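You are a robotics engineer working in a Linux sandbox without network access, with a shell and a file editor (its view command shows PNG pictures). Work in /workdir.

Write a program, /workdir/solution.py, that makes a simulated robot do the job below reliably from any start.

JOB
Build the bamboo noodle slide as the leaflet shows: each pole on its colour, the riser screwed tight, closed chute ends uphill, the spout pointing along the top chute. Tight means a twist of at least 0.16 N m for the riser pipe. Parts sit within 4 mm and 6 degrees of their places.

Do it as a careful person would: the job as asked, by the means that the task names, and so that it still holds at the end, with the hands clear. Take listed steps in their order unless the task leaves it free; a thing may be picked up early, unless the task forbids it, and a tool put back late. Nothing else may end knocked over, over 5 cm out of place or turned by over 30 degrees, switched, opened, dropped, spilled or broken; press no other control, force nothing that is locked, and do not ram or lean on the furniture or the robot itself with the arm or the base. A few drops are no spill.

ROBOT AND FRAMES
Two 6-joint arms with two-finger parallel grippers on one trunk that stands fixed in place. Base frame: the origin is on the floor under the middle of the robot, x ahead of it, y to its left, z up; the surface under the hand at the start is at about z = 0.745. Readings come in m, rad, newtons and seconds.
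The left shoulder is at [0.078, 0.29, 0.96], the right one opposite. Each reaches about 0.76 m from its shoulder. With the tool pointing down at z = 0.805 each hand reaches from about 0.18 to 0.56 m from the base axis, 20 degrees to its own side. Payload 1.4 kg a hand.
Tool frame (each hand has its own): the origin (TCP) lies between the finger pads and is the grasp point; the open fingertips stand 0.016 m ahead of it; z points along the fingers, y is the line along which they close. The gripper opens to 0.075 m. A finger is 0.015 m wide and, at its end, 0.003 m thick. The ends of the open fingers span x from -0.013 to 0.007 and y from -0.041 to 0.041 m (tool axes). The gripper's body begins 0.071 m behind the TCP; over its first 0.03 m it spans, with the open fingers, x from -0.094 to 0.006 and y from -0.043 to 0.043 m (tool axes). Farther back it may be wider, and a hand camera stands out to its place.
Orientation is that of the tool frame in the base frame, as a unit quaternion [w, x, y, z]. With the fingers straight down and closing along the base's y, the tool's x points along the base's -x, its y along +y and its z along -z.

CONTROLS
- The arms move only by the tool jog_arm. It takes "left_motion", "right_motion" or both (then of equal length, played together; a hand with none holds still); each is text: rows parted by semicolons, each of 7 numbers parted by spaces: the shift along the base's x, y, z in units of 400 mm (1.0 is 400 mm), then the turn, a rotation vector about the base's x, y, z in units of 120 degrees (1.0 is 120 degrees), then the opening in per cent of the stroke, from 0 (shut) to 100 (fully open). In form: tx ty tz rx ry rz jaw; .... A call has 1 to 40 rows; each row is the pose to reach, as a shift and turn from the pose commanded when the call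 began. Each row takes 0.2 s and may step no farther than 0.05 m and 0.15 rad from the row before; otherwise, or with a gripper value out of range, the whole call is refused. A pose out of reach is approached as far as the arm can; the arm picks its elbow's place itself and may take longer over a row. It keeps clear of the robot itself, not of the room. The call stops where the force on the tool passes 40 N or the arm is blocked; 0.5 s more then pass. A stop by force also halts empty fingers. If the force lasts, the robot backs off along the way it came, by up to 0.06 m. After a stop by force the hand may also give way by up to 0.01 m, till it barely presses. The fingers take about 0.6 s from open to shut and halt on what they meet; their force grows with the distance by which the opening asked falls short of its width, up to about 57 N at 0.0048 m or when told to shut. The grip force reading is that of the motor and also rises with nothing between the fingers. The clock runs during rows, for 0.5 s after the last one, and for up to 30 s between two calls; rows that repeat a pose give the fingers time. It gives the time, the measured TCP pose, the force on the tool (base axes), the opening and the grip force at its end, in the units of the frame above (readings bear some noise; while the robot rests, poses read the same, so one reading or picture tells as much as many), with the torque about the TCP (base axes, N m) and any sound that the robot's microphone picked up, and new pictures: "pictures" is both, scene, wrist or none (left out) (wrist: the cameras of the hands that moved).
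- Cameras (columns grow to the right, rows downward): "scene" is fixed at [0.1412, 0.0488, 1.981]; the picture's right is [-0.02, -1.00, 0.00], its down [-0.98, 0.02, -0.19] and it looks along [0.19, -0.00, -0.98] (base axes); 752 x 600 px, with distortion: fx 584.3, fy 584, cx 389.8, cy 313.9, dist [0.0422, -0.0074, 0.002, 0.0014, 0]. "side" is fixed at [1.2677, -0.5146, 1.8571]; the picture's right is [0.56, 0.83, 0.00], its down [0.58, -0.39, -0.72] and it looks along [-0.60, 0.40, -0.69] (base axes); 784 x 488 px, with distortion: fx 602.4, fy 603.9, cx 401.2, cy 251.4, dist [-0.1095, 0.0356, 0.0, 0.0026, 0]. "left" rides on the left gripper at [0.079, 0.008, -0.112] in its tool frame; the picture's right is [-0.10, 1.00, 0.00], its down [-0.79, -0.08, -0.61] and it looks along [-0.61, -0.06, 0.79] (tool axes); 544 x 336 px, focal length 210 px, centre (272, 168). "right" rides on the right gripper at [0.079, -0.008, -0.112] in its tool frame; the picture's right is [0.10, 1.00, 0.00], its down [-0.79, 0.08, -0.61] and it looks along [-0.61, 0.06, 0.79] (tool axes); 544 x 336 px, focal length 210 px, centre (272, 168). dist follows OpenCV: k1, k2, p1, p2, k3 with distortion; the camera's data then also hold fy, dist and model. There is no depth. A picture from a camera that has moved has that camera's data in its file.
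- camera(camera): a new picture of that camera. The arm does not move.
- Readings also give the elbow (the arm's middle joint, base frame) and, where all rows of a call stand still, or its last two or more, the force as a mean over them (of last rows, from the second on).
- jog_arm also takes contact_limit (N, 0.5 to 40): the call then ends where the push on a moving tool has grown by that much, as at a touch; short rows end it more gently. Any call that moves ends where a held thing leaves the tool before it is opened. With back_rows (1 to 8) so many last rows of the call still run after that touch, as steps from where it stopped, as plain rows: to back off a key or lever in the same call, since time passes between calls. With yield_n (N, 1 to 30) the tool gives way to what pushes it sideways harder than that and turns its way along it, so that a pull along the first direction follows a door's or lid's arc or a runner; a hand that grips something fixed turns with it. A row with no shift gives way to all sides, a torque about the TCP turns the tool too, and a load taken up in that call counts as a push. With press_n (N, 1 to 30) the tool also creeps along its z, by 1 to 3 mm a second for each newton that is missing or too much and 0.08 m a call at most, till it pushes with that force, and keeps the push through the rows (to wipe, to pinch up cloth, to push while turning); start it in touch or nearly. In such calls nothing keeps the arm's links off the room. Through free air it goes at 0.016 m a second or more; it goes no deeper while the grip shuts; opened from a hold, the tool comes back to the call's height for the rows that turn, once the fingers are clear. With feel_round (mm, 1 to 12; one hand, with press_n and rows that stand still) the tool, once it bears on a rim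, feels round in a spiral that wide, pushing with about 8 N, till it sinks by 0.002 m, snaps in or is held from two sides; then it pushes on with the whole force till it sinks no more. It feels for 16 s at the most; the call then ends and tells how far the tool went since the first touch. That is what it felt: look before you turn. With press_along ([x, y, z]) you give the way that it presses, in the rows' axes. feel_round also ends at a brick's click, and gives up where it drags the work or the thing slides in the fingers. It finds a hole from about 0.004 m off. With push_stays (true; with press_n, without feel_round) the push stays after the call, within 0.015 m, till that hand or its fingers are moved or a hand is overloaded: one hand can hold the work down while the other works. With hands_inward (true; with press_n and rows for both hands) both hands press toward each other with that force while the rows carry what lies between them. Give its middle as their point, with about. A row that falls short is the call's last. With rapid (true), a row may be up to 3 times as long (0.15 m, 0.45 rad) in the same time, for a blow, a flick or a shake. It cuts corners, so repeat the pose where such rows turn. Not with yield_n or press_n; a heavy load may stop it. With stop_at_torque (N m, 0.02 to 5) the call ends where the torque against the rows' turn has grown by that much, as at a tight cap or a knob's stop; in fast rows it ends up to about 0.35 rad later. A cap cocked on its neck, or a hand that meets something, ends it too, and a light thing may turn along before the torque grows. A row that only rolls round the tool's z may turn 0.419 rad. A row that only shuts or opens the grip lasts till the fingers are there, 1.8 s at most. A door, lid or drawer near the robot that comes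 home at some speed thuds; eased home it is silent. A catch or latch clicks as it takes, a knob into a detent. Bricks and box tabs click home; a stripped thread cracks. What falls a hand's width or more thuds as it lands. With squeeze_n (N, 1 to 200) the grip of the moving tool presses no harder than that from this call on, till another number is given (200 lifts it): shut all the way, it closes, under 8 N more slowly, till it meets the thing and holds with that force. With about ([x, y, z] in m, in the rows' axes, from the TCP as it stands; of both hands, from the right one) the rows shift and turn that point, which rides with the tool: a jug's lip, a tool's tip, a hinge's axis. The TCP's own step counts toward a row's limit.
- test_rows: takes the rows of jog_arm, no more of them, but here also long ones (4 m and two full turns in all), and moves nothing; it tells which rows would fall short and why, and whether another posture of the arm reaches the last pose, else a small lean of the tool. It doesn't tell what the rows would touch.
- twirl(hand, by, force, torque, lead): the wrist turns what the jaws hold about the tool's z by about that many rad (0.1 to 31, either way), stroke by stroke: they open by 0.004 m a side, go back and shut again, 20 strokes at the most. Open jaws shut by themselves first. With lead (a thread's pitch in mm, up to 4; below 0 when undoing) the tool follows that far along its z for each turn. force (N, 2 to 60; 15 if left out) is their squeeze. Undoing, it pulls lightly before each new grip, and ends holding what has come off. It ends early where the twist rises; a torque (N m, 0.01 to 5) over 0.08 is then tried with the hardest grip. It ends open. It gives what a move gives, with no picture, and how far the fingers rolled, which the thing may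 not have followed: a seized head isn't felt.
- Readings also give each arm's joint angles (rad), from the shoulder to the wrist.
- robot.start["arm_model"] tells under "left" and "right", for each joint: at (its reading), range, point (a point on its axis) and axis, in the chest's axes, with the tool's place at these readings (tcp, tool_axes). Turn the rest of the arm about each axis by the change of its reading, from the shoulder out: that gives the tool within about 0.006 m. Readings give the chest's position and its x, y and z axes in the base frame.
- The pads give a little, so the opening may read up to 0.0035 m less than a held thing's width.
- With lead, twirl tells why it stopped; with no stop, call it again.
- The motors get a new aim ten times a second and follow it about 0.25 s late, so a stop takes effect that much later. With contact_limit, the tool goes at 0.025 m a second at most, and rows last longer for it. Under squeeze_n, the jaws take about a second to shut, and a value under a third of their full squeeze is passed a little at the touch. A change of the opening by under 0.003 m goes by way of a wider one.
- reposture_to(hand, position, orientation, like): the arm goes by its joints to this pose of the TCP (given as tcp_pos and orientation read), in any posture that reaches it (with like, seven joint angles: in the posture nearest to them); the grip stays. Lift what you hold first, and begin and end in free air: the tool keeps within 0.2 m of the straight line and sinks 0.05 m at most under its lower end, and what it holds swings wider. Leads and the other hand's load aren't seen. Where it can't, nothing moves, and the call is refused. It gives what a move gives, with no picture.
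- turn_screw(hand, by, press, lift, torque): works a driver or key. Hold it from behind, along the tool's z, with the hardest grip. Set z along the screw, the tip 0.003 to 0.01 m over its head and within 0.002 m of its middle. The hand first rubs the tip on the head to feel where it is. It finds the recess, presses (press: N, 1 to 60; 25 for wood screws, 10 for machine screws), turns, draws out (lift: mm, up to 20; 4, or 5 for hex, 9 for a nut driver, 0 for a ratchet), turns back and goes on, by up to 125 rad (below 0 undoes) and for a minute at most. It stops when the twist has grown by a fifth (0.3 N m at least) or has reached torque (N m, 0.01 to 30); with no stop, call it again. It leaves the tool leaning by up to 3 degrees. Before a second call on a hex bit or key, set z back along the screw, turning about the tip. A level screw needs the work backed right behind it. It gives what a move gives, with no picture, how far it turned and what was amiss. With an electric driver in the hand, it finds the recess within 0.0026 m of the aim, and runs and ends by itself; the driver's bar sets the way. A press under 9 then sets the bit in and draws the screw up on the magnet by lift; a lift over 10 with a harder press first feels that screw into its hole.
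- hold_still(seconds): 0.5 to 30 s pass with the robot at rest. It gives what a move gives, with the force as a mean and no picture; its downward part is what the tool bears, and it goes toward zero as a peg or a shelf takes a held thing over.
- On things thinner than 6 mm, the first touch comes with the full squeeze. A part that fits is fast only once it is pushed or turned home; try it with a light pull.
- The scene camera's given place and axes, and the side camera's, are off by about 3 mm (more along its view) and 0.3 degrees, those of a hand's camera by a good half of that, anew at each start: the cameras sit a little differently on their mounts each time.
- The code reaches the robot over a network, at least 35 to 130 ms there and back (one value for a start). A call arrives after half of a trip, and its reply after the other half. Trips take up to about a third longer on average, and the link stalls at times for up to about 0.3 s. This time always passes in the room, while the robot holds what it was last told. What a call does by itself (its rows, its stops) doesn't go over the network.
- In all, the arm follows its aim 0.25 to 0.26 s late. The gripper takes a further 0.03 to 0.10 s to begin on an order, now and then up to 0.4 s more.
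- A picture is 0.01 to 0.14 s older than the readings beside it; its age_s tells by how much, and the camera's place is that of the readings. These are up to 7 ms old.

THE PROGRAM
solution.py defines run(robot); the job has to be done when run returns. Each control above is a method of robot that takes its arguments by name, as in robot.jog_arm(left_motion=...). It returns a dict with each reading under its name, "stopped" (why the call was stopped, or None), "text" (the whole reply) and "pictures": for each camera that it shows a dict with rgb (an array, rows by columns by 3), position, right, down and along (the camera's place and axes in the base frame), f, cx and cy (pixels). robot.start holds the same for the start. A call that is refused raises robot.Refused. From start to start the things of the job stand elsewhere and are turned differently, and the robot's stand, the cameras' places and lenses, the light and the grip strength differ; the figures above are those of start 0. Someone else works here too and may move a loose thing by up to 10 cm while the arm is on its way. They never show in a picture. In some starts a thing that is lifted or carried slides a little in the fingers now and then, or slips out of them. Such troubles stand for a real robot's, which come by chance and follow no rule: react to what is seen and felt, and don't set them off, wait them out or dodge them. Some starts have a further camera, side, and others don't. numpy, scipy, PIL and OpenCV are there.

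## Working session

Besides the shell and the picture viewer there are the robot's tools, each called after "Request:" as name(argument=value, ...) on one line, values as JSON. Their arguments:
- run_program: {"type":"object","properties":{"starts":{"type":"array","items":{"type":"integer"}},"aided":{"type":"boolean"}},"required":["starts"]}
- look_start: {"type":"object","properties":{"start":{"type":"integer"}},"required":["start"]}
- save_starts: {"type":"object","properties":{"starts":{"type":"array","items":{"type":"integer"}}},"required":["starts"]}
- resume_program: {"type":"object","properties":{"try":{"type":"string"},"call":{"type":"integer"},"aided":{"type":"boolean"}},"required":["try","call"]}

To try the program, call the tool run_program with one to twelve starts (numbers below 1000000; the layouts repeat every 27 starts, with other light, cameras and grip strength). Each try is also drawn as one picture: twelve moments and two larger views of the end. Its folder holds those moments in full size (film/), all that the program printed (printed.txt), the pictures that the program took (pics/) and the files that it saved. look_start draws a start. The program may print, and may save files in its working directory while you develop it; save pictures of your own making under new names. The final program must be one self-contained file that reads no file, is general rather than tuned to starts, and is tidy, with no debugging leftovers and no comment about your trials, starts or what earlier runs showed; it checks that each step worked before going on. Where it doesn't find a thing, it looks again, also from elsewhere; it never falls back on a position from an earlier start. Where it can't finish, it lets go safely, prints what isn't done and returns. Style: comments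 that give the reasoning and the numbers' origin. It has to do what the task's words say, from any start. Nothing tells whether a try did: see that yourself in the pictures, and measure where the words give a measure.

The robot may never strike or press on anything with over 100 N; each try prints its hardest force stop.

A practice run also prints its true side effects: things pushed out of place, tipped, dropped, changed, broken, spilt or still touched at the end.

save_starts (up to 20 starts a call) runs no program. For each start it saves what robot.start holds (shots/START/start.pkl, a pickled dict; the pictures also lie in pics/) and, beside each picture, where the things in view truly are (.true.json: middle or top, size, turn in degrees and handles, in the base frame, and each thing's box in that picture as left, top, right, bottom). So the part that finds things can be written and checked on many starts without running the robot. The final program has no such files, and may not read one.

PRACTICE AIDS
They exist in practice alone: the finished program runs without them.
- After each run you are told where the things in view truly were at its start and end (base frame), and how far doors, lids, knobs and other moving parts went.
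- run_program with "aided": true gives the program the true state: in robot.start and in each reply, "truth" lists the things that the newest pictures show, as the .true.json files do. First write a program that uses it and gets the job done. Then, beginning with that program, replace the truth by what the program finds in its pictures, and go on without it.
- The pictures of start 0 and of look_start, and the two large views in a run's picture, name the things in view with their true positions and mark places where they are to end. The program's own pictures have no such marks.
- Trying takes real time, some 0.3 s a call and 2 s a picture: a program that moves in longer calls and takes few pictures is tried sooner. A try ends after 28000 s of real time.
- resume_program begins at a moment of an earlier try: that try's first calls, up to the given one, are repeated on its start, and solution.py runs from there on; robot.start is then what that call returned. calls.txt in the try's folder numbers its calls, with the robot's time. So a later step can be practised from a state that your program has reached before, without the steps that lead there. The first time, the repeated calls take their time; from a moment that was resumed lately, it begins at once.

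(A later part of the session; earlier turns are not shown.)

```bash
cd /workdir && cat m/65_find.py
```

```text
# ----------------------------------------------------------------------------------------- finding

BENCH_AREA = (0.16, -0.68), (0.82, 0.76)


def around(point, reach=0.14):
    """The part of the bench that a thing may have got to; a bystander moves it by 10 cm at most."""
    return np.maximum(point[:2] - reach, BENCH_AREA[0]), np.minimum(point[:2] + reach, BENCH_AREA[1])


def main_paints(shape):
    return tuple(m for m in set(shape.paint) if shape.areas[shape.paint == m].sum() > 0.2 * shape.areas.sum())


class Clue:
    """What a picture shows that the known things do not explain."""

    def __init__(self, world, view, but):
        self.view, self.step = view, 2
        self.scenery = world.scenery(but)
        self.depth, paint, _ = (a.astype(np.float32) for a in world.rays(view, self.scenery).image(self.step))
        self.tint = view.tint(view.rgb[::self.step, ::self.step])
        known = paint > ROBOT
        self.explained = np.maximum(likeness(self.tint, paint.astype(int)) * known, 0.25).astype(np.float32)
        # Paper is nearly as grey as the bench; its print tells it apart.
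        light = self.tint[..., 2]
        busy = cv2.blur(np.minimum(np.abs(light - cv2.blur(light, (3, 3))) / 0.06, 1), (7, 7))
        other = cv2.dilate(((paint > BENCH) | (light > 0.9)).astype(np.uint8), np.ones((5, 5)))
        self.gains = {MATERIAL["paper"]: np.where(other, np.float32(-0.2), busy - 0.3)}

    def gain(self, paint):
        if paint not in self.gains:
            self.gains[paint] = cv2.GaussianBlur(likeness(self.tint, paint) - self.explained, (3, 3), 0.6)
        return self.gains[paint]

    def hint(self, paints, points):
        """The best gain of these materials at or next to the points."""
        if paints not in self.gains:
            self.gains[paints] = cv2.dilate(np.max([self.gain(m) for m in paints], 0), np.ones((3, 3)))
        P = apply(inv(self.view.T), points)
        return sample(self.gains[paints], self.view.pixels(P) / self.step) * self.view.shows(P)

    def cover(self, shape, poses, count):
        """For each pose: how much better the picture is explained with the shape there, and how much
        of it is in sight. Both count as 1 for a shape that is fully seen and large enough."""
        points, normals, paint, area = shape.scatter(count)
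        T = inv(self.view.T) @ poses
        P = apply(T, points)
        facing = -((normals @ np.swapaxes(T[:, :3, :3], 1, 2)) * P).sum(-1)
        pixels = np.maximum(facing, 0) * area * self.view.f[0] ** 2 / np.maximum(P[..., 2], 0.05) ** 3
        uv = self.view.pixels(P) / self.step
        weight = pixels / (pixels.sum(1, keepdims=True) + 200)
        weight *= self.view.shows(P) & (sample(self.depth, np.round(uv)) > P[..., 2] - 0.012)
        gain = np.zeros(weight.shape)
        for m in set(paint):
            gain[:, paint == m] = sample(self.gain(m), uv[:, paint == m])
        return (weight * gain).sum(1), weight.sum(1)


def outlines(world, shape, T, others, views):
    """The traces of a shape at the pose T, each with the pixels that a twist of the shape moves it by."""
    traces = [Trace(world.rays(view, [(shape, T)] + others), 0, shape, T) for view in views]
    return [(t, t.J[:, :6] @ adjoint(inv(t.view.T) @ T)) for t in traces if t.count >= 8]


def fit(world, shape, clues, T, covariance):
    """Moves a shape onto the edges of the pictures: its pose and the counts of Trace.confirmed."""
    taken, counts = np.zeros(6), np.zeros(2)
    for width, reach in ((1, None), (0.4, None), (0, 4), (0, 2.5)):
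        at = T @ twist(taken)
        traces = [Trace(world.rays(c.view, [(shape, at)] + c.scenery), 0, shape, at) for c in clues]
        traces = [t for t in traces if t.count >= 8]
        if not traces:
            break
        jacobians = [adjoint(inv(t.view.T) @ at) for t in traces]
        if reach is None:
            # Many poses are tried at first, so that a nearer but wrong edge does not catch the fit.
            steps = np.random.default_rng(0).multivariate_normal(0 * taken, width ** 2 * covariance, 800, method="eigh")
            votes = np.zeros(len(steps))
            for trace, J in zip(traces, jacobians):
                moves = (steps @ (trace.J[:, :6] @ J).T).astype(np.float32)
                trace.scan(np.clip(2.5 * moves.std() + 1, 2, 25))
                k = slice(None, None, trace.count // 120 + 1)
                miss = (trace.offset[k] - moves[:, k, None]) / (1 + trace.reach / 12)
                votes += (trace.score[k] / (1 + miss ** 2)).max(-1).mean(-1) * trace.count ** 0.5
            T = at @ twist(steps[votes.argmax()])
            continue
        for trace in traces:
            trace.floor[3:6, 3:6] += np.eye(3) * (0.5 / trace.view.f[0]) ** 2
        taken, _, ys = align(traces, jacobians, covariance, taken, reach)
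        counts = np.sum([t.confirmed(y) for t, y in zip(traces, ys)], 0)
    return T @ twist(taken), counts


# A pose, with the shares of the shape's surface and of its edges that the pictures bear out.
Find = namedtuple("Find", "T merit cover edges")
NOTHING = Find(None, 0.0, 0.0, 0.0)


def convincing(found, edges=0.45):
    return found.cover > 0.08 and found.edges > edges


def search(world, body, views, rests=None, area=BENCH_AREA, yaws=None):
    """The pose, flat on the bench within the area, that explains the pictures best.

    Colours pick a few places out of a grid of all places and turns; edges then decide."""
    kind, clues = body.kind, [Clue(world, view, [body]) for view in views]
    shape = Shape(*(moved(b.on_root(), piece) for b in world.things if b.root() is body for piece in b.kind.pieces))
    others = [s for b in world.known([body]) for s in placed(b.kind.solids, b.pose())]
    step = np.clip(shape.radius / 5, 0.007, 0.018)
    places = np.c_[tuple(grid(*(np.arange(a, b, step) for a, b in zip(*area))))]
    paints, ring, guesses = main_paints(shape), wreath(1.4 * shape.radius, TABLE_Z, 0, 12)[:, :3], []

    def surround(clue, x):
        """The same colour all round a place tells of something larger, such as a wooden table."""
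        return np.maximum(clue.hint(paints, np.c_[x[:, :2], 0 * x[:, 0]][:, None] + ring), 0).mean(1)

    for rest in rests or kind.rests[:1]:
        middle = apply(rest, shape.middle)
        period = 2 * PI if abs(rest[2, 2]) < 0.5 else kind.period
        swing = min(1.3 * step / shape.radius, 0.3) if period else 0.0

        def poses(x):
            return (shift(x[:, 0], x[:, 1], level_under(world, x[:, :2], [body])) @ turn(2, x[:, 2])
                    @ shift(-middle[0], -middle[1]) @ rest)

        def score(x, count):
            covers = [np.hstack([c.cover(shape, poses(part), count) for part in np.array_split(x, len(x) // 3000 + 1)]) for c in clues]
            return sum(gain - sight * surround(c, x) for c, (gain, sight) in zip(clues, covers))

        # Only places where some picture has the right colour are worth turning the shape at.
        spots = np.c_[places, level_under(world, places, [body]) + middle[2]]
        hint = sum(c.hint(paints, spots) - surround(c, places) for c in clues)
        k = np.argsort(-hint)[:1500]
        i, yaw = grid(k[hint[k] > 0.1], np.arange(*(yaws or (0, period - 1e-6)), swing) if period else [0.0])
        if not len(i):
            continue
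        x = np.c_[places[i], yaw]
        x = x[np.argsort(-score(x, 60))[:800]]
        x = x[unlike(x, 2 * step, 2 * swing)[:24]]
        for size in (0.6, 0.3):
            moves = np.unique(np.c_[tuple(grid(*[(-1, 0, 1)] * 3))] * [step, step, swing] * size, axis=0)
            tried = x[:, None] + moves
            scores = score(tried.reshape(-1, 3), 160).reshape(len(x), -1)
            x = tried[np.arange(len(x)), scores.argmax(1)]
        for k in np.argsort(-scores.max(1))[unlike(x[np.argsort(-scores.max(1))], 2 * step, 2 * swing)]:
            T = poses(x[k:k + 1])[0]
            if kind.balls is None or gaps(others, apply(T, kind.balls[:, :3]), kind.balls[:, 3]).min() > -0.014:
                guesses.append((scores[k].max(), T, swing))
    guesses.sort(key=lambda guess: -guess[0])

    def fitted(T, swing):
        A = adjoint(inv(T) @ shift(*apply(T, shape.middle)))
        return judge(world, shape, clues, T, A @ spread([0.7 * step] * 2, 0.0003, 0.003, 0.003, 0.7 * swing) @ A.T), swing

    finds = []
    for k, (value, T, swing) in enumerate(guesses[:16]):
        convinced = any(find.edges > 0.65 for find, _ in finds)
        if value < 0.03 or (convinced and (k >= 6 or value < 0.5 * guesses[0][0])):
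            break
        finds.append(fitted(T, swing))
    if not finds:
        return NOTHING
    best, swing = max(finds, key=lambda find: find[0].merit)
    for _ in range(2 if best.edges < 0.8 else 0):
        best = max(best, fitted(best.T, swing)[0], key=lambda find: find.merit)
    return best


def search_askew(world, body, views, area):
    """The same for a part that may lean on other things or lie on top of them, turned anyhow.

    Random poses that cover a spot of the right colour are improved step by step."""
    shape, clues, rng = body.kind.shape, [Clue(world, view, [body]) for view in views], np.random.default_rng(0)
    solids = FURNITURE[:1] + [s for b in world.known([body]) for s in placed(b.kind.solids, b.pose())]
    skin, scale = shape.scatter(80)[0], np.r_[[0.008] * 3, [min(0.012 / shape.radius, 0.3)] * 3]
    spots = rng.uniform((*area[0], TABLE_Z), (*area[1], 1.06), (100000, 3))
    spots = spots[np.minimum(gaps(solids, spots, 0.0), spots[:, 2] - TABLE_Z) < FAR]
    spots = spots[np.argsort(-sum(clue.hint(main_paints(shape), spots) for clue in clues))[:400]]

    def score(poses):
        """It has to touch something, and may not sink into the bench or the board."""
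        points = apply(poses, skin)
        over = points[..., 2] - level_under(world, points[..., :2].reshape(-1, 2)).reshape(len(poses), -1)
        afloat = np.minimum(gaps(solids, points, 0.0), over).min(1)
        return (sum(clue.cover(shape, poses, 80)[0] for clue in clues) / len(clues)
                - 15 * (np.maximum(afloat - 0.004, 0) + np.maximum(-over.min(1) - 0.002, 0)))

    def jitter(poses, size, count):
        return poses[:, None] @ shift(*shape.middle) @ twist(size * scale * rng.normal(size=(count, 6))) @ shift(*-shape.middle)

    poses = shift(*rng.choice(spots, 12000).T)
    poses[:, :3, :3] = Rotation.from_quat(rng.normal(size=(len(poses), 4))).as_matrix()
    poses = poses @ shift(*-rng.choice(skin, len(poses)).T)
    scores = score(poses)
    for size, keep in ((2, 120), (1.4, 80), (1, 60), (1, 40), (0.7, 40), (0.5, 30), (0.3, 30)):
        best = poses[np.argsort(-scores)[:keep]]
        tried = np.concatenate([best[:, None], jitter(best, size, 30)], 1)
        scores = score(tried.reshape(-1, 4, 4)).reshape(keep, -1)
        poses, scores = tried[np.arange(keep), scores.argmax(1)], scores.max(1)
    A = adjoint(shift(*shape.middle))
    slack = A @ spread(0.5 * scale) @ A.T
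    best = max((judge(world, shape, clues, T, slack) for T in poses[np.argsort(-scores)[:10]]), key=lambda found: found.merit)
    return max(best, judge(world, shape, clues, best.T, slack / 2), key=lambda found: found.merit)


def search_fallen(world, body, views, area):
    """A free pose can be bent to match more edges, so it has to beat a flat one clearly."""
    flat = search(world, body, views, body.kind.rests, area)
    askew = NOTHING if flat.edges > 0.8 else search_askew(world, body, views, area)
    say('  fallen', body.name, flat[1:], askew[1:])
    return askew if askew.merit > 1.15 * flat.merit else flat


def judge(world, shape, clues, T, covariance):
    T, (hits, count) = fit(world, shape, clues, T, covariance)
    gain, sight = np.sum([c.cover(shape, T[None], 300) for c in clues], 0)[:, 0]
    edges = hits / (count + 6)
    return Find(T, max(gain, 0) ** 0.5 * edges ** 2, gain / (sight + 0.15), edges)


def refit(world, body, views, slack):
    """The best pose within the covariance "slack" of the believed one."""
    shape, clues = body.kind.shape, [Clue(world, view, [body]) for view in views]
    poses = body.pose() @ twist(np.random.default_rng(0).multivariate_normal(np.zeros(6), slack, 500, method="eigh"))
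    poses = poses[np.argsort(-sum(clue.cover(shape, poses, 200)[0] for clue in clues))[:5]]
    best = max((judge(world, shape, clues, T, slack / 9) for T in [body.pose(), *poses]), key=lambda find: find.merit)
    return max(best, judge(world, shape, clues, best.T, slack / 25), key=lambda find: find.merit)


def slipped(world, body, views, slack):
    """A pose within the slack at which clearly more edges match than at the believed one, or None.

    A pipe that slides along its axis still matches with its long sides, and these outvote its ends.
    So the directions that the matching edges tell least about are searched one by one."""
    variances, axes = np.linalg.eigh(slack)
    root, told = axes * np.sqrt(np.maximum(variances, 0)), np.zeros((6, 6))
    traces = [(trace, J @ root) for trace, J in outlines(world, body.kind.shape, body.pose(), world.scenery([body]), views)]
    for trace, J in traces:
        trace.scan(np.clip(2 * norm(J).max(), 2, 25))
        told += (J.T * trace.hits(np.zeros(trace.count))) @ J
    steps = (np.linspace(-2, 2, 81)[:, None, None] * np.linalg.eigh(told)[1].T).reshape(-1, 6)
    gains = sum(t.hits(steps @ J.T).sum(1) - t.hits(np.zeros(t.count)).sum() for t, J in traces) + np.zeros(len(steps))
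    step, points = twist(root @ steps[gains.argmax()]), body.kind.shape.points
    far = norm(apply(body.kind.like(step, np.eye(4)), points) - points).max() > 0.0025
    # An end that is seen from close by has some twenty points.
    return body.pose() @ step if far and gains.max() > 10 else None


def unlike(x, distance, angle):
    """Indices of the rows (x, y, turn) that are not close to an earlier one."""
    close = (norm(x[:, None, :2] - x[:, :2]) < distance) & (np.abs(wrap(x[:, None, 2] - x[:, 2])) <= angle)
    return np.flatnonzero(~np.tril(close, -1).any(1))


def find(world, body, views, **how):
    """Searches for a thing that is not yet known and takes it into the world."""
    found = search(world, body, views, **how) if body.T is None else NOTHING
    if convincing(found):
        body.lay(found.T, 0.005, 0.02 + 0.001 / body.kind.shape.radius)
        body.ends_seen = 0.0
    return convincing(found)


def find_all(world, views):
    """Looks for all that is not yet known, large things first, since they explain most."""
    for body in [world.rack, world.tub, world.strainer] + [world.chutes[s] for s in ("long", "medium", "short")] + [world.spout]:
        find(world, body, views)
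    for fork in world.forks:
        if fork.T is None and not find(world, fork, views):
            break
    # The leaflet stands behind the board and faces the robot.
    x, y = world.board.T[:2, 3]
    find(world, world.leaflet, views, area=((x + 0.17, y - 0.35), (x + 0.55, y + 0.35)), yaws=(-0.4, 0.4))


def sort_chutes(world, views):
    """Deals the three lengths out to the chutes that have been found, all at once: with an end in the
    shade a short one passes for a longer one, but then the longer one is left over.

    Tells by how many edge points the best deal leads."""
    chutes = [chute for chute in world.chutes.values() if chute.site is None]
    places, table = [c for c in chutes if c.T is not None], {}

    def support(shape, T, others):
        """Matching edge points less half of all, at the best of a few places along the chute."""
        traces, slides = outlines(world, shape, T, others, views), np.linspace(-0.01, 0.01, 21)
        score = 0 * slides
        for trace, J in traces:
            trace.scan(np.clip(0.01 * np.abs(J[:, 0]).max(), 2, 25))
            score += trace.hits(slides[:, None] * J[:, 0]).sum(1) - trace.telling.sum() / 2
        return score.max(), T @ shift(slides[score.argmax()])

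    for place in places:
        for chute in chutes:
            spare = np.ptp(chute.kind.shape.points[:, 0]) - np.ptp(place.kind.shape.points[:, 0])
            table[place, chute] = max((support(chute.kind.shape, place.pose() @ shift(x), world.scenery([place]))
                                       for x in {-spare / 2, 0, spare / 2}), key=lambda result: result[0])
    deals = [list(zip(places, deal)) for deal in permutations(chutes, len(places))]
    scores = np.array([sum(table[pair][0] for pair in deal) for deal in deals] + [-np.inf])
    changes = [(place, chute, place.ends_seen) for place, chute in deals[scores.argmax()] if place is not chute]
    for place, _, _ in changes:
        place.T = None
    for place, chute, evidence in changes:
        chute.lay(table[place, chute][1], 0.002, 0.005)
        chute.ends_seen = evidence
    return np.ptp(np.sort(scores)[-2:])


def orient(world, chute, view):
    """Turns a chute end for end if the picture says so. The wall at its closed end is browner than
    the cane, by 0.08 or more in log(red / green); half of that parts the two cases."""
    others, cane, wall = world.scenery([chute]), MATERIAL["cane"], MATERIAL["wicker"]
    (_, this, owner), (_, other, _) = (world.rays(view, [(chute.kind.shape, chute.pose() @ turn(2, yaw))] + others).image(1)
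                                       for yaw in (0, PI))
    red, this, other = view.tint(view.rgb[owner == 0])[:, 0], this[owner == 0], other[owner == 0]
    plain = red[(this == cane) & (other == cane)]
    for sign, end in ((1, red[(this == wall) & (other == cane)]), (-1, red[(this == cane) & (other == wall)])):
        if len(plain) > 50 and len(end):
            chute.ends_seen += sign * np.clip((end.mean() - np.median(plain)) / 0.04 - 1, -1, 1) * min(len(end) / 40, 1)
    if chute.ends_seen < 0:
        chute.put(chute.parent, chute.pose() @ turn(2, PI), chute.lying(0.003, 0.015))
        chute.ends_seen *= -1
```

```bash
cd /workdir && cat m/70_rig.py m/72_lookout.py
```

```text
# ------------------------------------------------------------------------------------------ moving

class Trouble(Exception):
    """A step did not go as planned."""


def paced(arm, postures, stride):
    """Rows along a fine row of postures. None is longer than its stride or than jog_arm allows."""
    T = arm.as_read(postures)
    rows = np.max([span(postures[:-1], postures[1:]) / stride, norm(np.diff(T[:, :3, 3], axis=0)) / 0.045,
                   norm(rotvec(T[1:] @ inv(T[:-1]))) / 0.13], 0)
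    time = np.r_[0, np.cumsum(rows + 1e-9)]
    ticks = np.linspace(0, time[-1], math.ceil(time[-1]) + 1)[1:]
    return np.stack([np.interp(ticks, time, joint) for joint in postures.T], -1)


def viewpoints(world, arm, target, near, far, margin, extra=(), through=(), steep=-0.2, count=2000):
    """Postures in free air from which the hand's camera has the point in clear sight."""
    rng = np.random.default_rng(arm.camera.looks)
    x, y = target[:2] - arm.shoulder[:2, 3]
    tool = aim(math.atan2(y, x) + rng.uniform(-1.5, 1.5, count), rng.uniform(-0.7, 1.4, count),
               rng.uniform(-1.8, 1.8, count) * rng.uniform(0, 1, count))
    # The fingers fill the lower half of the picture.
    ray = unit(np.c_[rng.uniform(-0.6, 0.6, count), rng.uniform(-0.5, -0.2, count), np.ones(count)])
    ray = (tool @ arm.camera.T)[:, :3, :3] @ ray[..., None] * rng.uniform(near, far, (count, 1, 1))
    eye = target - ray[..., 0]
    tool[:, :3, 3] = eye - tool[:, :3, :3] @ arm.camera.T[:3, 3]
    q, ok = arm.solve(tool, 0.15)
    ok &= unit(ray[..., 0])[:, 2] < -steep
    ok[ok] = Room(world, arm, extra=extra).gap(q[ok], arm.opening, load_balls(arm)) > margin
    line = eye[ok, None] + ray[ok, None, :, 0] * np.linspace(0.05, 0.9, 24)[:, None]
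    return q[ok][gaps(Room(world, arm, through).opaque, line, 0.0).min(-1) > 0.002]


class Rig:
    """Moves the robot and takes its pictures, and keeps the world up to date with both."""

    def __init__(self, robot):
        self.robot, self.world = robot, World(robot.start)
        self.fixed = [name for name, camera in self.world.cameras.items() if camera.parent is None]
        self.views = []

    def shoot(self, name):
        return self.world.view(name, self.robot.camera(camera=name)["pictures"][name])

    def look(self, *names):
        self.views = [self.world.observe(self.shoot(name)) for name in names]
        return self.views

    def jog(self, arm, postures, **options):
        # The last row is repeated so that the arm is at rest when it is read.
        postures = np.vstack([postures, postures[-1:]])
        while len(postures):
            here, poses = arm.as_read(arm.aimed), arm.as_read(postures[:40])
            turns = rotvec(poses @ inv(here))
            n = max(1, np.cumprod(norm(turns) < 2.6).sum())
            rows = np.c_[(poses[:n, :3, 3] - here[:3, 3]) / 0.4, turns[:n] / (120 * DEG),
                         np.full(n, 100 * arm.opening / STROKE)]
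            text = ";".join(" ".join("%.6f" % value for value in row) for row in rows)
            reply = self.robot.jog_arm(**{arm.name + "_motion": text}, **options)
            self.world.read(reply)
            arm.aimed, postures = postures[n - 1], postures[n:]
            stop = reply["stopped"]
            if stop:
                arm.aimed = arm.q
            if arm.load and (arm.width < arm.grip.width / 2 - 0.002 or "left the tool" in (stop or "")):
                part, arm.load = arm.load, None
                part.lose()
                self.jaws(arm, arm.grip.opening)
                raise Trouble("the %s has left the fingers" % part.name)
            if stop:
                raise Trouble("the %s arm was stopped: %s" % (arm.name, stop))

    def jaws(self, arm, opening, **options):
        arm.opening = min(opening, STROKE)
        self.jog(arm, [arm.aimed], **options)

    def ease(self, arm, q):
        self.jog(arm, paced(arm, np.linspace(arm.aimed, q, 9), 0.008))

    def glide(self, arm, T, stride=0.012):
        """Moves the tool along a straight line."""
        start = arm.links(arm.aimed)[6]
        q, ok = arm.solve(np.array([between(start, T, share) for share in np.linspace(0, 1, 17)]), 0.0)
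        if not ok[1:].all():
            raise Trouble("a straight move is out of the %s arm's reach" % arm.name)
        self.jog(arm, paced(arm, q, stride))

    def step(self, arm, T):
        """Glides to T and adds to the command what friction has held the arm back by so far."""
        arm.aimed = arm.q
        self.glide(arm, T)

    def settle(self, arm, T, tolerance):
        for _ in range(3):
            there = math.dist(arm.pose()[:3, 3], T[:3, 3]) < tolerance and norm(rotvec(T @ inv(arm.pose()))) < 0.025
            # Friction reads as some 5 N. At twice that the hand touches something, and more steps would lean on it.
            if there or norm(arm.force) > 10:
                break
            self.step(arm, T)

    def travel(self, arm, goal, but=()):
        """Moves to a posture by a way that keeps off everything; slowly where it is narrow."""
        room, load = Room(self.world, arm, but), load_balls(arm)
        opening = arm.width if arm.load else arm.opening
        way = route(room, arm.aimed, goal, opening, load)
        if way is None:
            raise Trouble("the %s arm finds no free way" % arm.name)
        rows = []
        for a, b in zip(way, way[1:]):
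            fine = np.linspace(a, b, int(span(a, b) / 0.006) + 2)
            gap = minimum_filter1d(room.gap(fine, opening, load), 9)
            rows += list(paced(arm, fine, np.clip(1.2 * gap[1:], 0.012, 0.05))) + [b] * int(gap[-1] < 0.03)
        self.jog(arm, rows)

    def park(self, arm):
        """Folds the arm to its own side, out of the fixed cameras' sight of the bench."""
        rest = np.array([1.3 * arm.side, -0.6, 2.1, 0.9, 0, 0])
        if span(arm.aimed, rest) > 0.02:
            self.travel(arm, rest)

    def travel_to_any(self, arm, postures):
        for q in postures[:4]:
            if route(Room(self.world, arm), arm.aimed, q, arm.opening, load_balls(arm)) is not None:
                self.travel(arm, q)
                return True
        return False

    def glance(self, arm, target, near=0.2, far=0.33, through=()):
        """Takes the hand's camera to a place near its present one from which it sees the point."""
        # Parts that are not known may lie anywhere on the bench.
        low = [block((0.15, -1, 0.6), (2, 1, TABLE_Z + 0.03))]
        q = viewpoints(self.world, arm, np.asarray(target, float), near, far, 0.035, low, through, steep=0.5)
        moved_there = self.travel_to_any(arm, q[np.argsort(span(arm.q, q))[::max(1, len(q) // 12)]][1:])
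        return self.look(arm.name) if moved_there else []
# ----------------------------------------------------------------------------------------- looking

def tally(body, views):
    """Edge points of the body that the pictures confirm, and those that they ought to show."""
    return np.sum([view.seen.get(body, (0, 0)) for view in views], 0)


class Lookout(Rig):
    """Finds the things and keeps track of them."""

    def confirm(self, body, views, slack):
        """Whether the pictures show the body where it is believed, or else within the slack of that."""
        hits, count = tally(body, views)
        if hits >= 0.55 * count:
            T = slipped(self.world, body, views, slack)
            if T is None:
                return True
            say('slipped', body.name, untwist(inv(body.pose()) @ T))
        else:
            found = refit(self.world, body, views, slack)
            say('refit', body.name, hits, count, found[1:], untwist(inv(body.pose()) @ found.T))
            if found.edges < max(0.55, hits / count + 0.1):
                return hits >= 0.4 * count
            T = found.T
        body.put(body.parent, body.kind.like(T, body.pose()), slack / 50)
        for view in views:
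            self.world.observe(view)
        return True

    def overview(self):
        for arm in self.world.arms:
            self.park(arm)
        return self.look(*self.fixed)

    def peer(self, target, **how):
        """A close picture of the point by the nearer hand, or else by the other."""
        for arm in sorted(self.world.arms, key=lambda arm: math.dist(arm.shoulder[:3, 3], target)):
            self.park(self.world.other(arm))
            views = self.glance(arm, target, **how)
            if views:
                break
        return views

    def survey(self):
        """Finds the things from above, then looks at them from close by, which also trues the arms."""
        world = self.world
        left, right = world.arms
        for arm in world.arms:
            self.park(arm)
        if not find(world, world.board, [self.shoot(name) for name in self.fixed], area=((0.2, -0.25), (0.55, 0.4))):
            self.hunt(world.board)
        find_all(world, self.look(*self.fixed))
        if world.rack.T is None:
            self.hunt(world.rack)
        views = self.look(*self.fixed)
        board, rack = world.board.pose(), world.rack.pose()
        for arm, targets in ((left, apply(board, [(0, 0.1, 0.02), (0.05, 0.4, 0.02), (0.22, 0.25, 0.02), (0.2, 0, 0.02)])),
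                             (right, [apply(board, (0, -0.1, 0.02)),
                                      *apply(rack, [(-0.2, 0, 0.04), (0, -0.14, 0.03), (0.11, 0, 0.03), (0.05, 0.14, 0.03)])])):
            for target in targets:
                views += self.glance(arm, target, far=0.4)
            self.park(arm)
        find_all(world, views)
        world.surveying = False
        say('missing', [b.name for b in world.things if b.T is None])

    def follow(self, plate, views):
        """Searches for the board or the rack with all that stands on it. Tells whether it has moved."""
        was, plate.T = plate.T, None
        found = search(self.world, plate, views, area=around(was[:3, 3]), yaws=(heading(was) - 0.6, heading(was) + 0.6))
        plate.T = was
        if not convincing(found) or math.dist(found.T[:3, 3], was[:3, 3]) < 0.008:
            return False
        say('follow', plate.name, untwist(inv(was) @ found.T), found[1:])
        plate.lay(found.T, 0.005, 0.02)
        self.look(*self.fixed)
        return True

    def locate(self, part, views, area):
        """Searches the area for a part that may have fallen, and makes sure of it from close by."""
        world, middle = self.world, part.kind.shape.middle
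        guess, part.lost_at = search_fallen(world, part, views, area), None
        if not convincing(guess, 0.25):
            return False
        at = apply(guess.T, middle)
        close = self.peer(at) + self.peer(at)
        found = search_fallen(world, part, views[-4:] + close, around(at, 0.06))
        mark(world, 'locate')
        say('locate', part.name, at, len(close), found[1:], found.T is not None and (apply(found.T, middle), found.T[:3, 2]))
        if convincing(found, 0.5):
            part.lay(found.T, 0.003, 0.03)
            part.loosen(part.own(spread(0, 0, 0.001, 0.02, 0.02, 0), shift(*part.middle())))
            part.ends_seen = 0.0
            self.look(*[view.camera.name for view in close[-1:]], *self.fixed)
        return part.T is not None

    def relocate(self, body, views):
        """Searches for a thing that the pictures do not show in its place."""
        world, plates = self.world, (self.world.board, self.world.rack)
        if body.root() in plates and (self.follow(body.root(), views + self.look(*self.fixed)) or body in plates):
            return
        views, site = views + self.overview(), body.site
        for rider in world.known():
            if rider.parent is body:
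                rider.put(None, rider.pose(), rider.lying(0.005, 0.05))
                rider.site = None
        body.lose()
        if self.locate(body, views, around(body.lost_at)) and site and site.support.T is not None:
            # It may turn out to be in its site after all.
            if norm(site.miss(body)[:2, 3]) < 0.005 and abs(site.miss(body)[2, 3]) < site.depth:
                body.put(site.support, body.kind.like(body.pose(), site.pose()), 9 * spread([0.0005] * 3, [0.008] * 3))
                body.site = site

    def hunt(self, part):
        """Searches for a missing part: from above, then by hand, first where nothing could be seen."""
        world, views = self.world, self.overview()
        cells = np.c_[tuple(grid(*(np.arange(a + 0.03, b, 0.03) for a, b in zip(*BENCH_AREA))))]
        cells = np.c_[cells, level_under(world, cells) + 0.015]
        centre = cells.mean(0) if world.board.T is None else world.board.T[:3, 3]
        want, fresh, area = np.exp(-(norm(cells - centre) / 0.45) ** 4), views, BENCH_AREA
        if world.leaflet.T is not None:
            behind = apply(inv(world.leaflet.T), cells)
            want[(behind[:, 0] > 0) & (np.abs(behind[:, 1]) < 0.23)] = 0
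        near = norm(cells[:, None] - cells) < 0.05
        for _ in range(14):
            if fresh and (find(world, part, fresh) or (part.kind.balls is not None and self.locate(part, fresh, area))):
                return
            for view in fresh:
                P = apply(inv(view.T), cells)
                want[view.shows(P) & (world.rays(view, world.scenery()).at(view.pixels(P))[0] > P[:, 2] - 0.01)] *= 0.2
            k = np.argmax(near @ want)
            want[near[k]] *= 0.3
            fresh, area = self.peer(cells[k], far=0.4), around(cells[k], 0.2)
            say('hunt', part.name, cells[k], len(fresh))
        raise Trouble("the %s is not found" % part.name)

    def examine(self, body):
        """Looks at a thing from close by, and searches for it if it is not there."""
        body.loosen(body.wobble())
        views = self.peer(body.middle(), near=0.16, through=[body])
        say('examine', body.name, tally(body, views))
        if views and not self.confirm(body, views, body.lying(0.012, 0.15) + 25 * body.wobble()):
            self.relocate(body, views)

    def inspect(self):
        """Looks from above whether all is still where it was."""
        views = self.overview()
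        low = []
        for body in self.world.known():
            hits, count = tally(body, views)
            if body in (self.world.board, self.world.rack) and hits < 0.4 * count and self.follow(body, views):
                return self.inspect()
            if hits < 0.5 * count:
                low.append('%s %d/%d' % (body.name, hits, count))
            if count > 20 and hits < 0.25 * count and body is not self.world.leaflet:
                self.examine(body)
        say('inspect', low)
        for part in self.world.things:
            if part.lost_at is not None:
                self.locate(part, views, around(part.lost_at, 0.2))
        for chute in self.world.chutes.values():
            for view in views if chute.T is not None and chute.ends_seen < 4 else []:
                orient(self.world, chute, view)

    def check_chutes(self):
        """Looks at the ends of the loose chutes from close by till it is clear which chute is which,
        and which of its ends is the closed one."""
        world, views = self.world, list(self.views)
        loose = [c for c in world.chutes.values() if c.T is not None and c.site is None]
        ends = sorted((apply(c.pose(), c.kind.balls[end, :3]) for c in loose for end in (0, -1)), key=lambda end: end[0])
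        for end in ends * 2:
            lead, loose = sort_chutes(world, views), [c for c in world.chutes.values() if c.T is not None and c.site is None]
            say('chutes', lead, [c.ends_seen for c in loose])
            if lead > 30 and all(chute.ends_seen > 1.5 for chute in loose):
                return
            for view in self.peer(end, through=loose):
                views.append(view)
                for chute in loose:
                    orient(world, chute, view)
```

```bash
cd /workdir && cat m/75_hands.py m/80_screw.py
```

```text
# ---------------------------------------------------------------------------------------- handling

class Hands(Lookout):
    """Takes parts and puts them down."""

    def check_load(self, arm, *others):
        """Looks how the part lies in the fingers now; it can slide along the pads at any time."""
        part = arm.load
        slack = part.own(spread(0.009, 0.001, 0.009, 0.06, 0.15, 0.03), arm.pose())
        part.loosen(slack / 64)
        views = self.look(arm.name, *others)
        say('load', part.name, untwist(part.T @ arm.grip.T), tally(part, views), arm.width)
        return tally(part, views)[1] < 60 or self.confirm(part, views, slack)

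    def rise(self, arm):
        """Lifts the hand by RISE, and by the centimetre that it sags where it can reach that."""
        extra = 0.012 * arm.solve(shift(z=RISE + 0.012) @ arm.pose(), 0.02)[1]
        self.glide(arm, shift(z=RISE + extra) @ arm.pose())

    def reach_for(self, part, hold):
        """Brings the open fingers round the part. Gives the pose that the tool should have there."""
        arm, grip, planned = hold.arm, hold.grip, part.pose()

        def tool():
            return part.pose() @ hold.copy @ grip.T

        arm.opening = grip.opening
        self.travel(arm, arm.solve(shift(*hold.way_in) @ tool())[0])
        part.loosen(part.lying(0.0015, 0.015))
        views = self.look(arm.name)
        say('pregrasp', part.name, tally(part, views), untwist(inv(planned) @ part.pose()))
        if not self.confirm(part, views, part.lying(0.012, 0.2)):
            self.relocate(part, views)
            raise Trouble("the %s is not where it was" % part.name)
        if norm(apply(part.pose(), part.kind.shape.points) - apply(planned, part.kind.shape.points)).max() > 0.012:
            raise Trouble("the %s has moved" % part.name)
        # It comes in by stages, each of which makes up for the lag of the one before.
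        self.step(arm, shift(*0.55 * hold.way_in) @ tool())
        self.look(arm.name)
        self.step(arm, shift(*0.15 * hold.way_in) @ tool())
        self.settle(arm, tool(), 0.0015)
        say('at', untwist(inv(tool()) @ arm.pose()), arm.force)
        if math.dist(arm.pose()[:3, 3], tool()[:3, 3]) > 0.005:
            self.glide(arm, shift(*hold.way_in) @ arm.pose())
            raise Trouble("the hand does not get to the %s" % part.name)
        return tool()

    def shove(self, body, hold, way):
        """Slides a thing along the bench and lets go of it there."""
        arm, grip = hold.arm, hold.grip
        self.reach_for(body, hold)
        # The tub has 3 mm of headroom under the shelf. Held fast, it would tilt with the hand and wedge.
        self.jaws(arm, grip.width + 0.005 if body is self.world.tub else 0.0, squeeze_n=200)
        start, push, gone = arm.pose(), 0.0, 0.0
        try:
            # The push grows only as long as the thing does not follow.
            while gone < norm(way) - 0.003 and push < 22:
                q = arm.solve(shift(*unit(way) * min(gone + 0.008, norm(way))) @ start)[0]
                self.ease(arm, q + arm.give(q, push * unit(way)))
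                before, gone = gone, (arm.pose() - start)[:3, 3] @ unit(way)
                say(' shove', push, gone, (arm.pose() - start)[:3, 3] * 1e3, rotvec(arm.pose() @ inv(start)) / DEG, arm.force)
                push += 1.5 * (gone < before + 0.002)
        finally:
            self.ease(arm, arm.q)
            self.jaws(arm, grip.opening)
            body.lay(shift(*(arm.pose() - start)[:2, 3]) @ body.pose(), 0.003, 0.02)
            self.glide(arm, shift(*hold.way_in) @ arm.pose())
        views = self.look(arm.name, *self.fixed)
        say('SHOVED', body.name, tally(body, views), body.T[:3, 3], heading(body.T))
        if not self.confirm(body, views, body.lying(0.01, 0.06)):
            self.relocate(body, views)

    def take(self, part, hold):
        arm, grip, lies = hold.arm, hold.grip, self.reach_for(part, hold)
        self.jaws(arm, 0.0, squeeze_n=200)
        say('shut', arm.width, grip.width, arm.force)
        # The pads give by up to 3.5 mm.
        if not -0.005 < arm.width - grip.width < 0.003:
            self.jaws(arm, grip.opening)
            self.glide(arm, shift(*hold.way_in) @ arm.pose())
            part.loosen(part.lying(0.005, 0.1))
            raise Trouble("the %s does not lie well in the fingers" % part.name)
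        # Shutting centres the part and squares it to the pads; along the pads it stays as it was.
        off = untwist(inv(arm.pose()) @ lies) * [1, 0, 1, 0, 1, 0]
        part.put(arm, arm.pose() @ twist(off) @ inv(grip.T), np.zeros((6, 6)))
        part.loosen(part.own(spread(0.0012, 0.0004, 0.0012, 0.03, 0.035, 0.04), arm.pose()))
        arm.load, arm.grip, part.site = part, grip, None
        self.rise(arm)
        self.check_load(arm)

    def watch(self, arm, part, site, extra):
        """Brings this arm's camera to where it best tells how the part stands to its site."""
        world = self.world
        bodies = [part, site.support]
        target = apply(site.pose(), (0, 0, site.depth))
        q = np.vstack([viewpoints(world, arm, target, near, far, 0.03, extra, bodies) for near, far in ((0.13, 0.3), (0.3, 0.5))])[:14]
        A = site.doubt(part) * np.array([1, 1, 0.5, 0.03, 0.03, 0.03 * bool(part.kind.period)])[:, None]
        left = np.array([world.foresee(arm, posture, bodies, A) for posture in q])
        say('watch', len(q), np.sqrt(np.sort(left)[:1]), np.sqrt(np.trace(A @ world.belief.P @ A.T)))
        return self.travel_to_any(arm, q[np.argsort(left)])

    def put(self, part, site, hold):
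        world, arm = self.world, hold.arm
        other = world.other(arm)

        def tool(height):
            return shift(z=height) @ site.pose() @ hold.copy @ inv(part.T)

        q, reached = arm.solve(tool(RISE), 0.01)
        if not reached:
            raise Trouble("the %s lies otherwise in the hand than planned" % part.name)
        self.travel(arm, q)
        eyes = [arm.name]
        if site.support is None:
            self.check_load(arm)
            self.step(arm, tool(0.008))
            self.glide(arm, tool(-0.003), 0.005)
        else:
            site.support.loosen(site.support.wobble())
            self.check_load(arm, *self.fixed)
            if not self.confirm(world.board, self.views, world.board.lying(0.008, 0.03)):
                self.relocate(world.board, self.views)
                raise Trouble("the board has moved")
            self.step(arm, tool(site.depth + 0.013))
            later = [s for T in (tool(0), shift(*hold.way_in) @ tool(0)) for s in arm_solids(arm, arm.solve(T)[0], hold.grip.opening)]
            eyes += [other.name] * self.watch(other, part, site, later)
            self.insert(arm, site, tool, eyes)
        self.release(arm, site, hold.way_in, eyes)

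    def insert(self, arm, site, tool, eyes):
        """Lowers the held part into its site. Pegs and pins find their holes from 2 mm off."""
        part = arm.load
        for attempt in range(5):
            if not self.check_load(arm, *eyes[1:]):
                raise Trouble("it cannot be seen how the %s lies in the hand" % part.name)
            self.step(arm, tool(site.depth + 0.008))
            self.look(*eyes)
            # Steps that all lead down keep each joint on one side of its friction.
            for height in (0.0045, 0.002, 0.002, 0.002):
                self.step(arm, tool(site.depth + height))
                say(' step', site.miss(part)[:3, 3] * 1e3)
                if height < 0.003 and norm(site.miss(part)[:2, 3]) < 0.001:
                    break
            A = site.doubt(part)
            say('hover', site.miss(part)[:2, 2] / DEG, np.sqrt(np.diag(A @ self.world.belief.P @ A.T))[:3] * 1e3)
            self.glide(arm, tool(max(site.depth - 0.011, -0.004)), 0.004)
            say(' first', site.miss(part)[:3, 3] * 1e3, arm.force)
            if site.miss(part)[2, 3] < site.depth - 0.003:
                if site.threaded:
                    return
                self.glide(arm, tool(-0.006), 0.005)
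                self.check_load(arm, *eyes[1:])
                say(' down', site.miss(part)[:3, 3] * 1e3, arm.force)
                if site.miss(part)[2, 3] < max(0.003, site.depth / 3):
                    return
            self.glide(arm, tool(site.depth + 0.013))
            site.support.loosen(site.support.wobble())
        raise Trouble("the %s does not go in" % part.name)

    def release(self, arm, site, way_out, eyes):
        part = arm.load
        # The command goes back to where the hand is, or the hand would jump as it opens.
        self.ease(arm, arm.q)
        at, arm.load = part.kind.like(part.pose(), site.pose()), None
        self.jaws(arm, arm.grip.opening)
        if site.support:
            part.put(site.support, at, spread([0.002] * 3, 0.02, 0.02, 0.03))
            part.site, slack = site, spread([0.006] * 3, 0.06, 0.06, 0.15)
            site.tries, site.tight, site.passed = site.tries + 1, False, False
        else:
            part.lay(levelled(at, site.pose(), part.kind.shape.middle), 0.002, 0.03)
            slack = part.lying(0.008, 0.2)
        self.glide(arm, shift(*way_out) @ arm.pose())
        views = self.look(*eyes)
        found = self.confirm(part, views, slack)
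        m = site.miss(part)
        say('RESULT', part.name, 'site' if site.support else 'station', m[:3, 3] * 1e3, rotvec(m) / DEG, tally(part, views), found)
        if not found:
            self.relocate(part, views)
            raise Trouble("the %s did not stay where it was put" % part.name)
# ---------------------------------------------------------------------------------------- screwing

def widest_sweep(world, axis):
    """The arm and the grip with which the riser can be turned farthest in one go, and the headings
    between which."""
    kind, yaws, body = world.riser.kind, degrees(-170, 170, 5), hand_balls(0.0)[FINGER_COUNT:]
    grips = [g for g in kind.grips if gaps(kind.solids, apply(g.T, body[:, :3]), body[:, 3]).min() > 0.012]
    best = 0, None, None, None
    for arm in world.arms:
        q, ok = arm.solve(axis @ turn(2, yaws)[:, None] @ np.array([g.T for g in grips]), 0.25)
        ok[ok] = Room(world, arm, [world.riser], alone=True).gap(q[ok], grips[0].opening) > 0.015
        for grip, column in zip(grips, ok.T):
            run = max(np.split(np.arange(len(yaws)), np.flatnonzero(np.diff(column)) + 1), key=lambda k: column[k].sum())
            if column[run].sum() > best[0]:
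                best = len(run), arm, grip, yaws[run[[-1, 0]]]
    if best[0] < 10:
        raise Trouble("no hand can turn the riser")
    return best[1:]


class Wrench:
    """Screws the riser onto its stud, stroke by stroke, gripping it from the side.

    The pads slip on the cane at about 0.01 N m for each newton of squeeze, so the squeeze limits the
    twist like a torque wrench. The full 57 N would drag the loose board round."""

    LIGHT, FIRM, FIRMEST = 10, 30, 45
    TIGHT = 0.2                                # the task's 0.16 N m and the error of the mean reading

    def __init__(self, hands, site):
        self.hands, self.world, self.site, self.riser = hands, hands.world, site, hands.world.riser
        self.arm, self.grip, self.sweep = widest_sweep(self.world, shift(z=self.height()) @ site.pose())
        self.other = self.world.other(self.arm)
        say('sweep', self.arm.name, self.grip.T[2, 3], np.arccos(-self.grip.T[2, 2]) / DEG, self.sweep / DEG)

    def height(self):
        return self.site.miss(self.riser)[2, 3]

    def tool(self, yaw, drop=0.0):
        return shift(z=self.height() - drop) @ self.site.pose() @ turn(2, yaw) @ self.grip.T

    def swing(self, to, drop=0.0):
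        """Takes the hand round the riser to this heading."""
        arm, shares = self.arm, np.linspace(0, 1, 25)[1:]
        now = heading(inv(self.site.pose()) @ arm.links(arm.aimed)[6] @ inv(self.grip.T))
        q = arm.solve(self.tool(now + shares * (to - now), shares * drop))[0]
        self.hands.jog(arm, paced(arm, np.vstack([arm.aimed, q]), 0.05))

    def stroke(self, stops, squeeze, drop=0.0):
        """Turns clockwise from the first of these headings through the others and gives the torque at
        each. Without squeeze the jaws stay open, and the torque is the joints' own friction."""
        hands, arm, board, torques = self.hands, self.arm, self.world.board, []
        self.swing(stops[0])
        hands.settle(arm, self.tool(stops[0]), 0.0015)
        if squeeze:
            hands.jaws(arm, 0.0, squeeze_n=squeeze)
            if abs(arm.width - self.grip.width) > 0.004:
                raise Trouble("the riser does not lie well in the fingers")
        for yaw in stops[1:]:
            self.swing(yaw, drop)
            torques.append(arm.moment[2])
        hands.jaws(arm, self.grip.opening)
        self.riser.loosen(spread(0.0002, 0.0002, 0.001, 0.003, 0.003, 0))
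        board.loosen(board.wobble())
        views = hands.look(arm.name, self.other.name)
        if not (hands.confirm(board, views, board.lying(0.006, 0.03)) and hands.confirm(self.riser, views, 25 * self.riser.wobble())):
            raise Trouble("the riser is not where it should be")
        say('stroke', squeeze, arm.force, np.round(torques, 2), self.site.miss(self.riser)[:3, 3] * 1e3, board.T[:2, 3], heading(board.T), tally(self.riser, views))
        return np.array(torques)

    def tighten(self):
        squeeze, friction, turn_per_stroke = self.FIRM, None, np.ptp(self.sweep)
        # Tightening goes in eight short steps, each of which gives a reading.
        stops = self.sweep.mean() + np.linspace(0.5, -0.5, 9) * min(turn_per_stroke, 80 * DEG)
        # The thread is some 8 mm long, with a pitch of 2 mm: seven turns leave plenty to spare.
        for turned in np.arange(0, 14 * PI, turn_per_stroke):
            self.stroke(self.sweep, self.LIGHT, 0.003)
            if self.height() > (0.0018 if turned < 9 * PI else 0.003):
                continue
            if friction is None:
                friction = self.stroke(stops, 0)
            torque = (self.stroke(stops, squeeze) - friction)[2:].mean()
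            say('torque', torque)
            if torque > self.TIGHT:
                # Seated on its flange it stands exactly on the stud's axis.
                self.riser.put(self.site.support, self.site.pose(), spread(0.0002, 0.0002, 0.0004, 0.002, 0.002, 0))
                self.site.tight = True
                return
            if torque > self.TIGHT / 2:
                squeeze = min(squeeze + 5, self.FIRMEST)
        raise Trouble("the riser does not come tight")

    def screw(self):
        hands, arm, middle = self.hands, self.arm, self.sweep.mean()
        hands.park(self.other)
        arm.opening = self.grip.opening
        hands.travel(arm, arm.solve(self.tool(middle) @ shift(z=-BACK_OFF))[0])
        for back in (BACK_OFF / 2, 0):
            hands.look(arm.name)
            hands.step(arm, self.tool(middle) @ shift(z=-back))
        try:
            swept = [s for q in arm.solve(self.tool(np.linspace(*self.sweep, 9)))[0] for s in arm_solids(arm, q, arm.opening)]
            hands.watch(self.other, self.riser, self.site, swept)
            hands.look(arm.name, self.other.name)
            self.tighten()
        finally:
            hands.jaws(arm, self.grip.opening)
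            self.swing(middle)
            hands.glide(arm, arm.pose() @ shift(z=-BACK_OFF))
```

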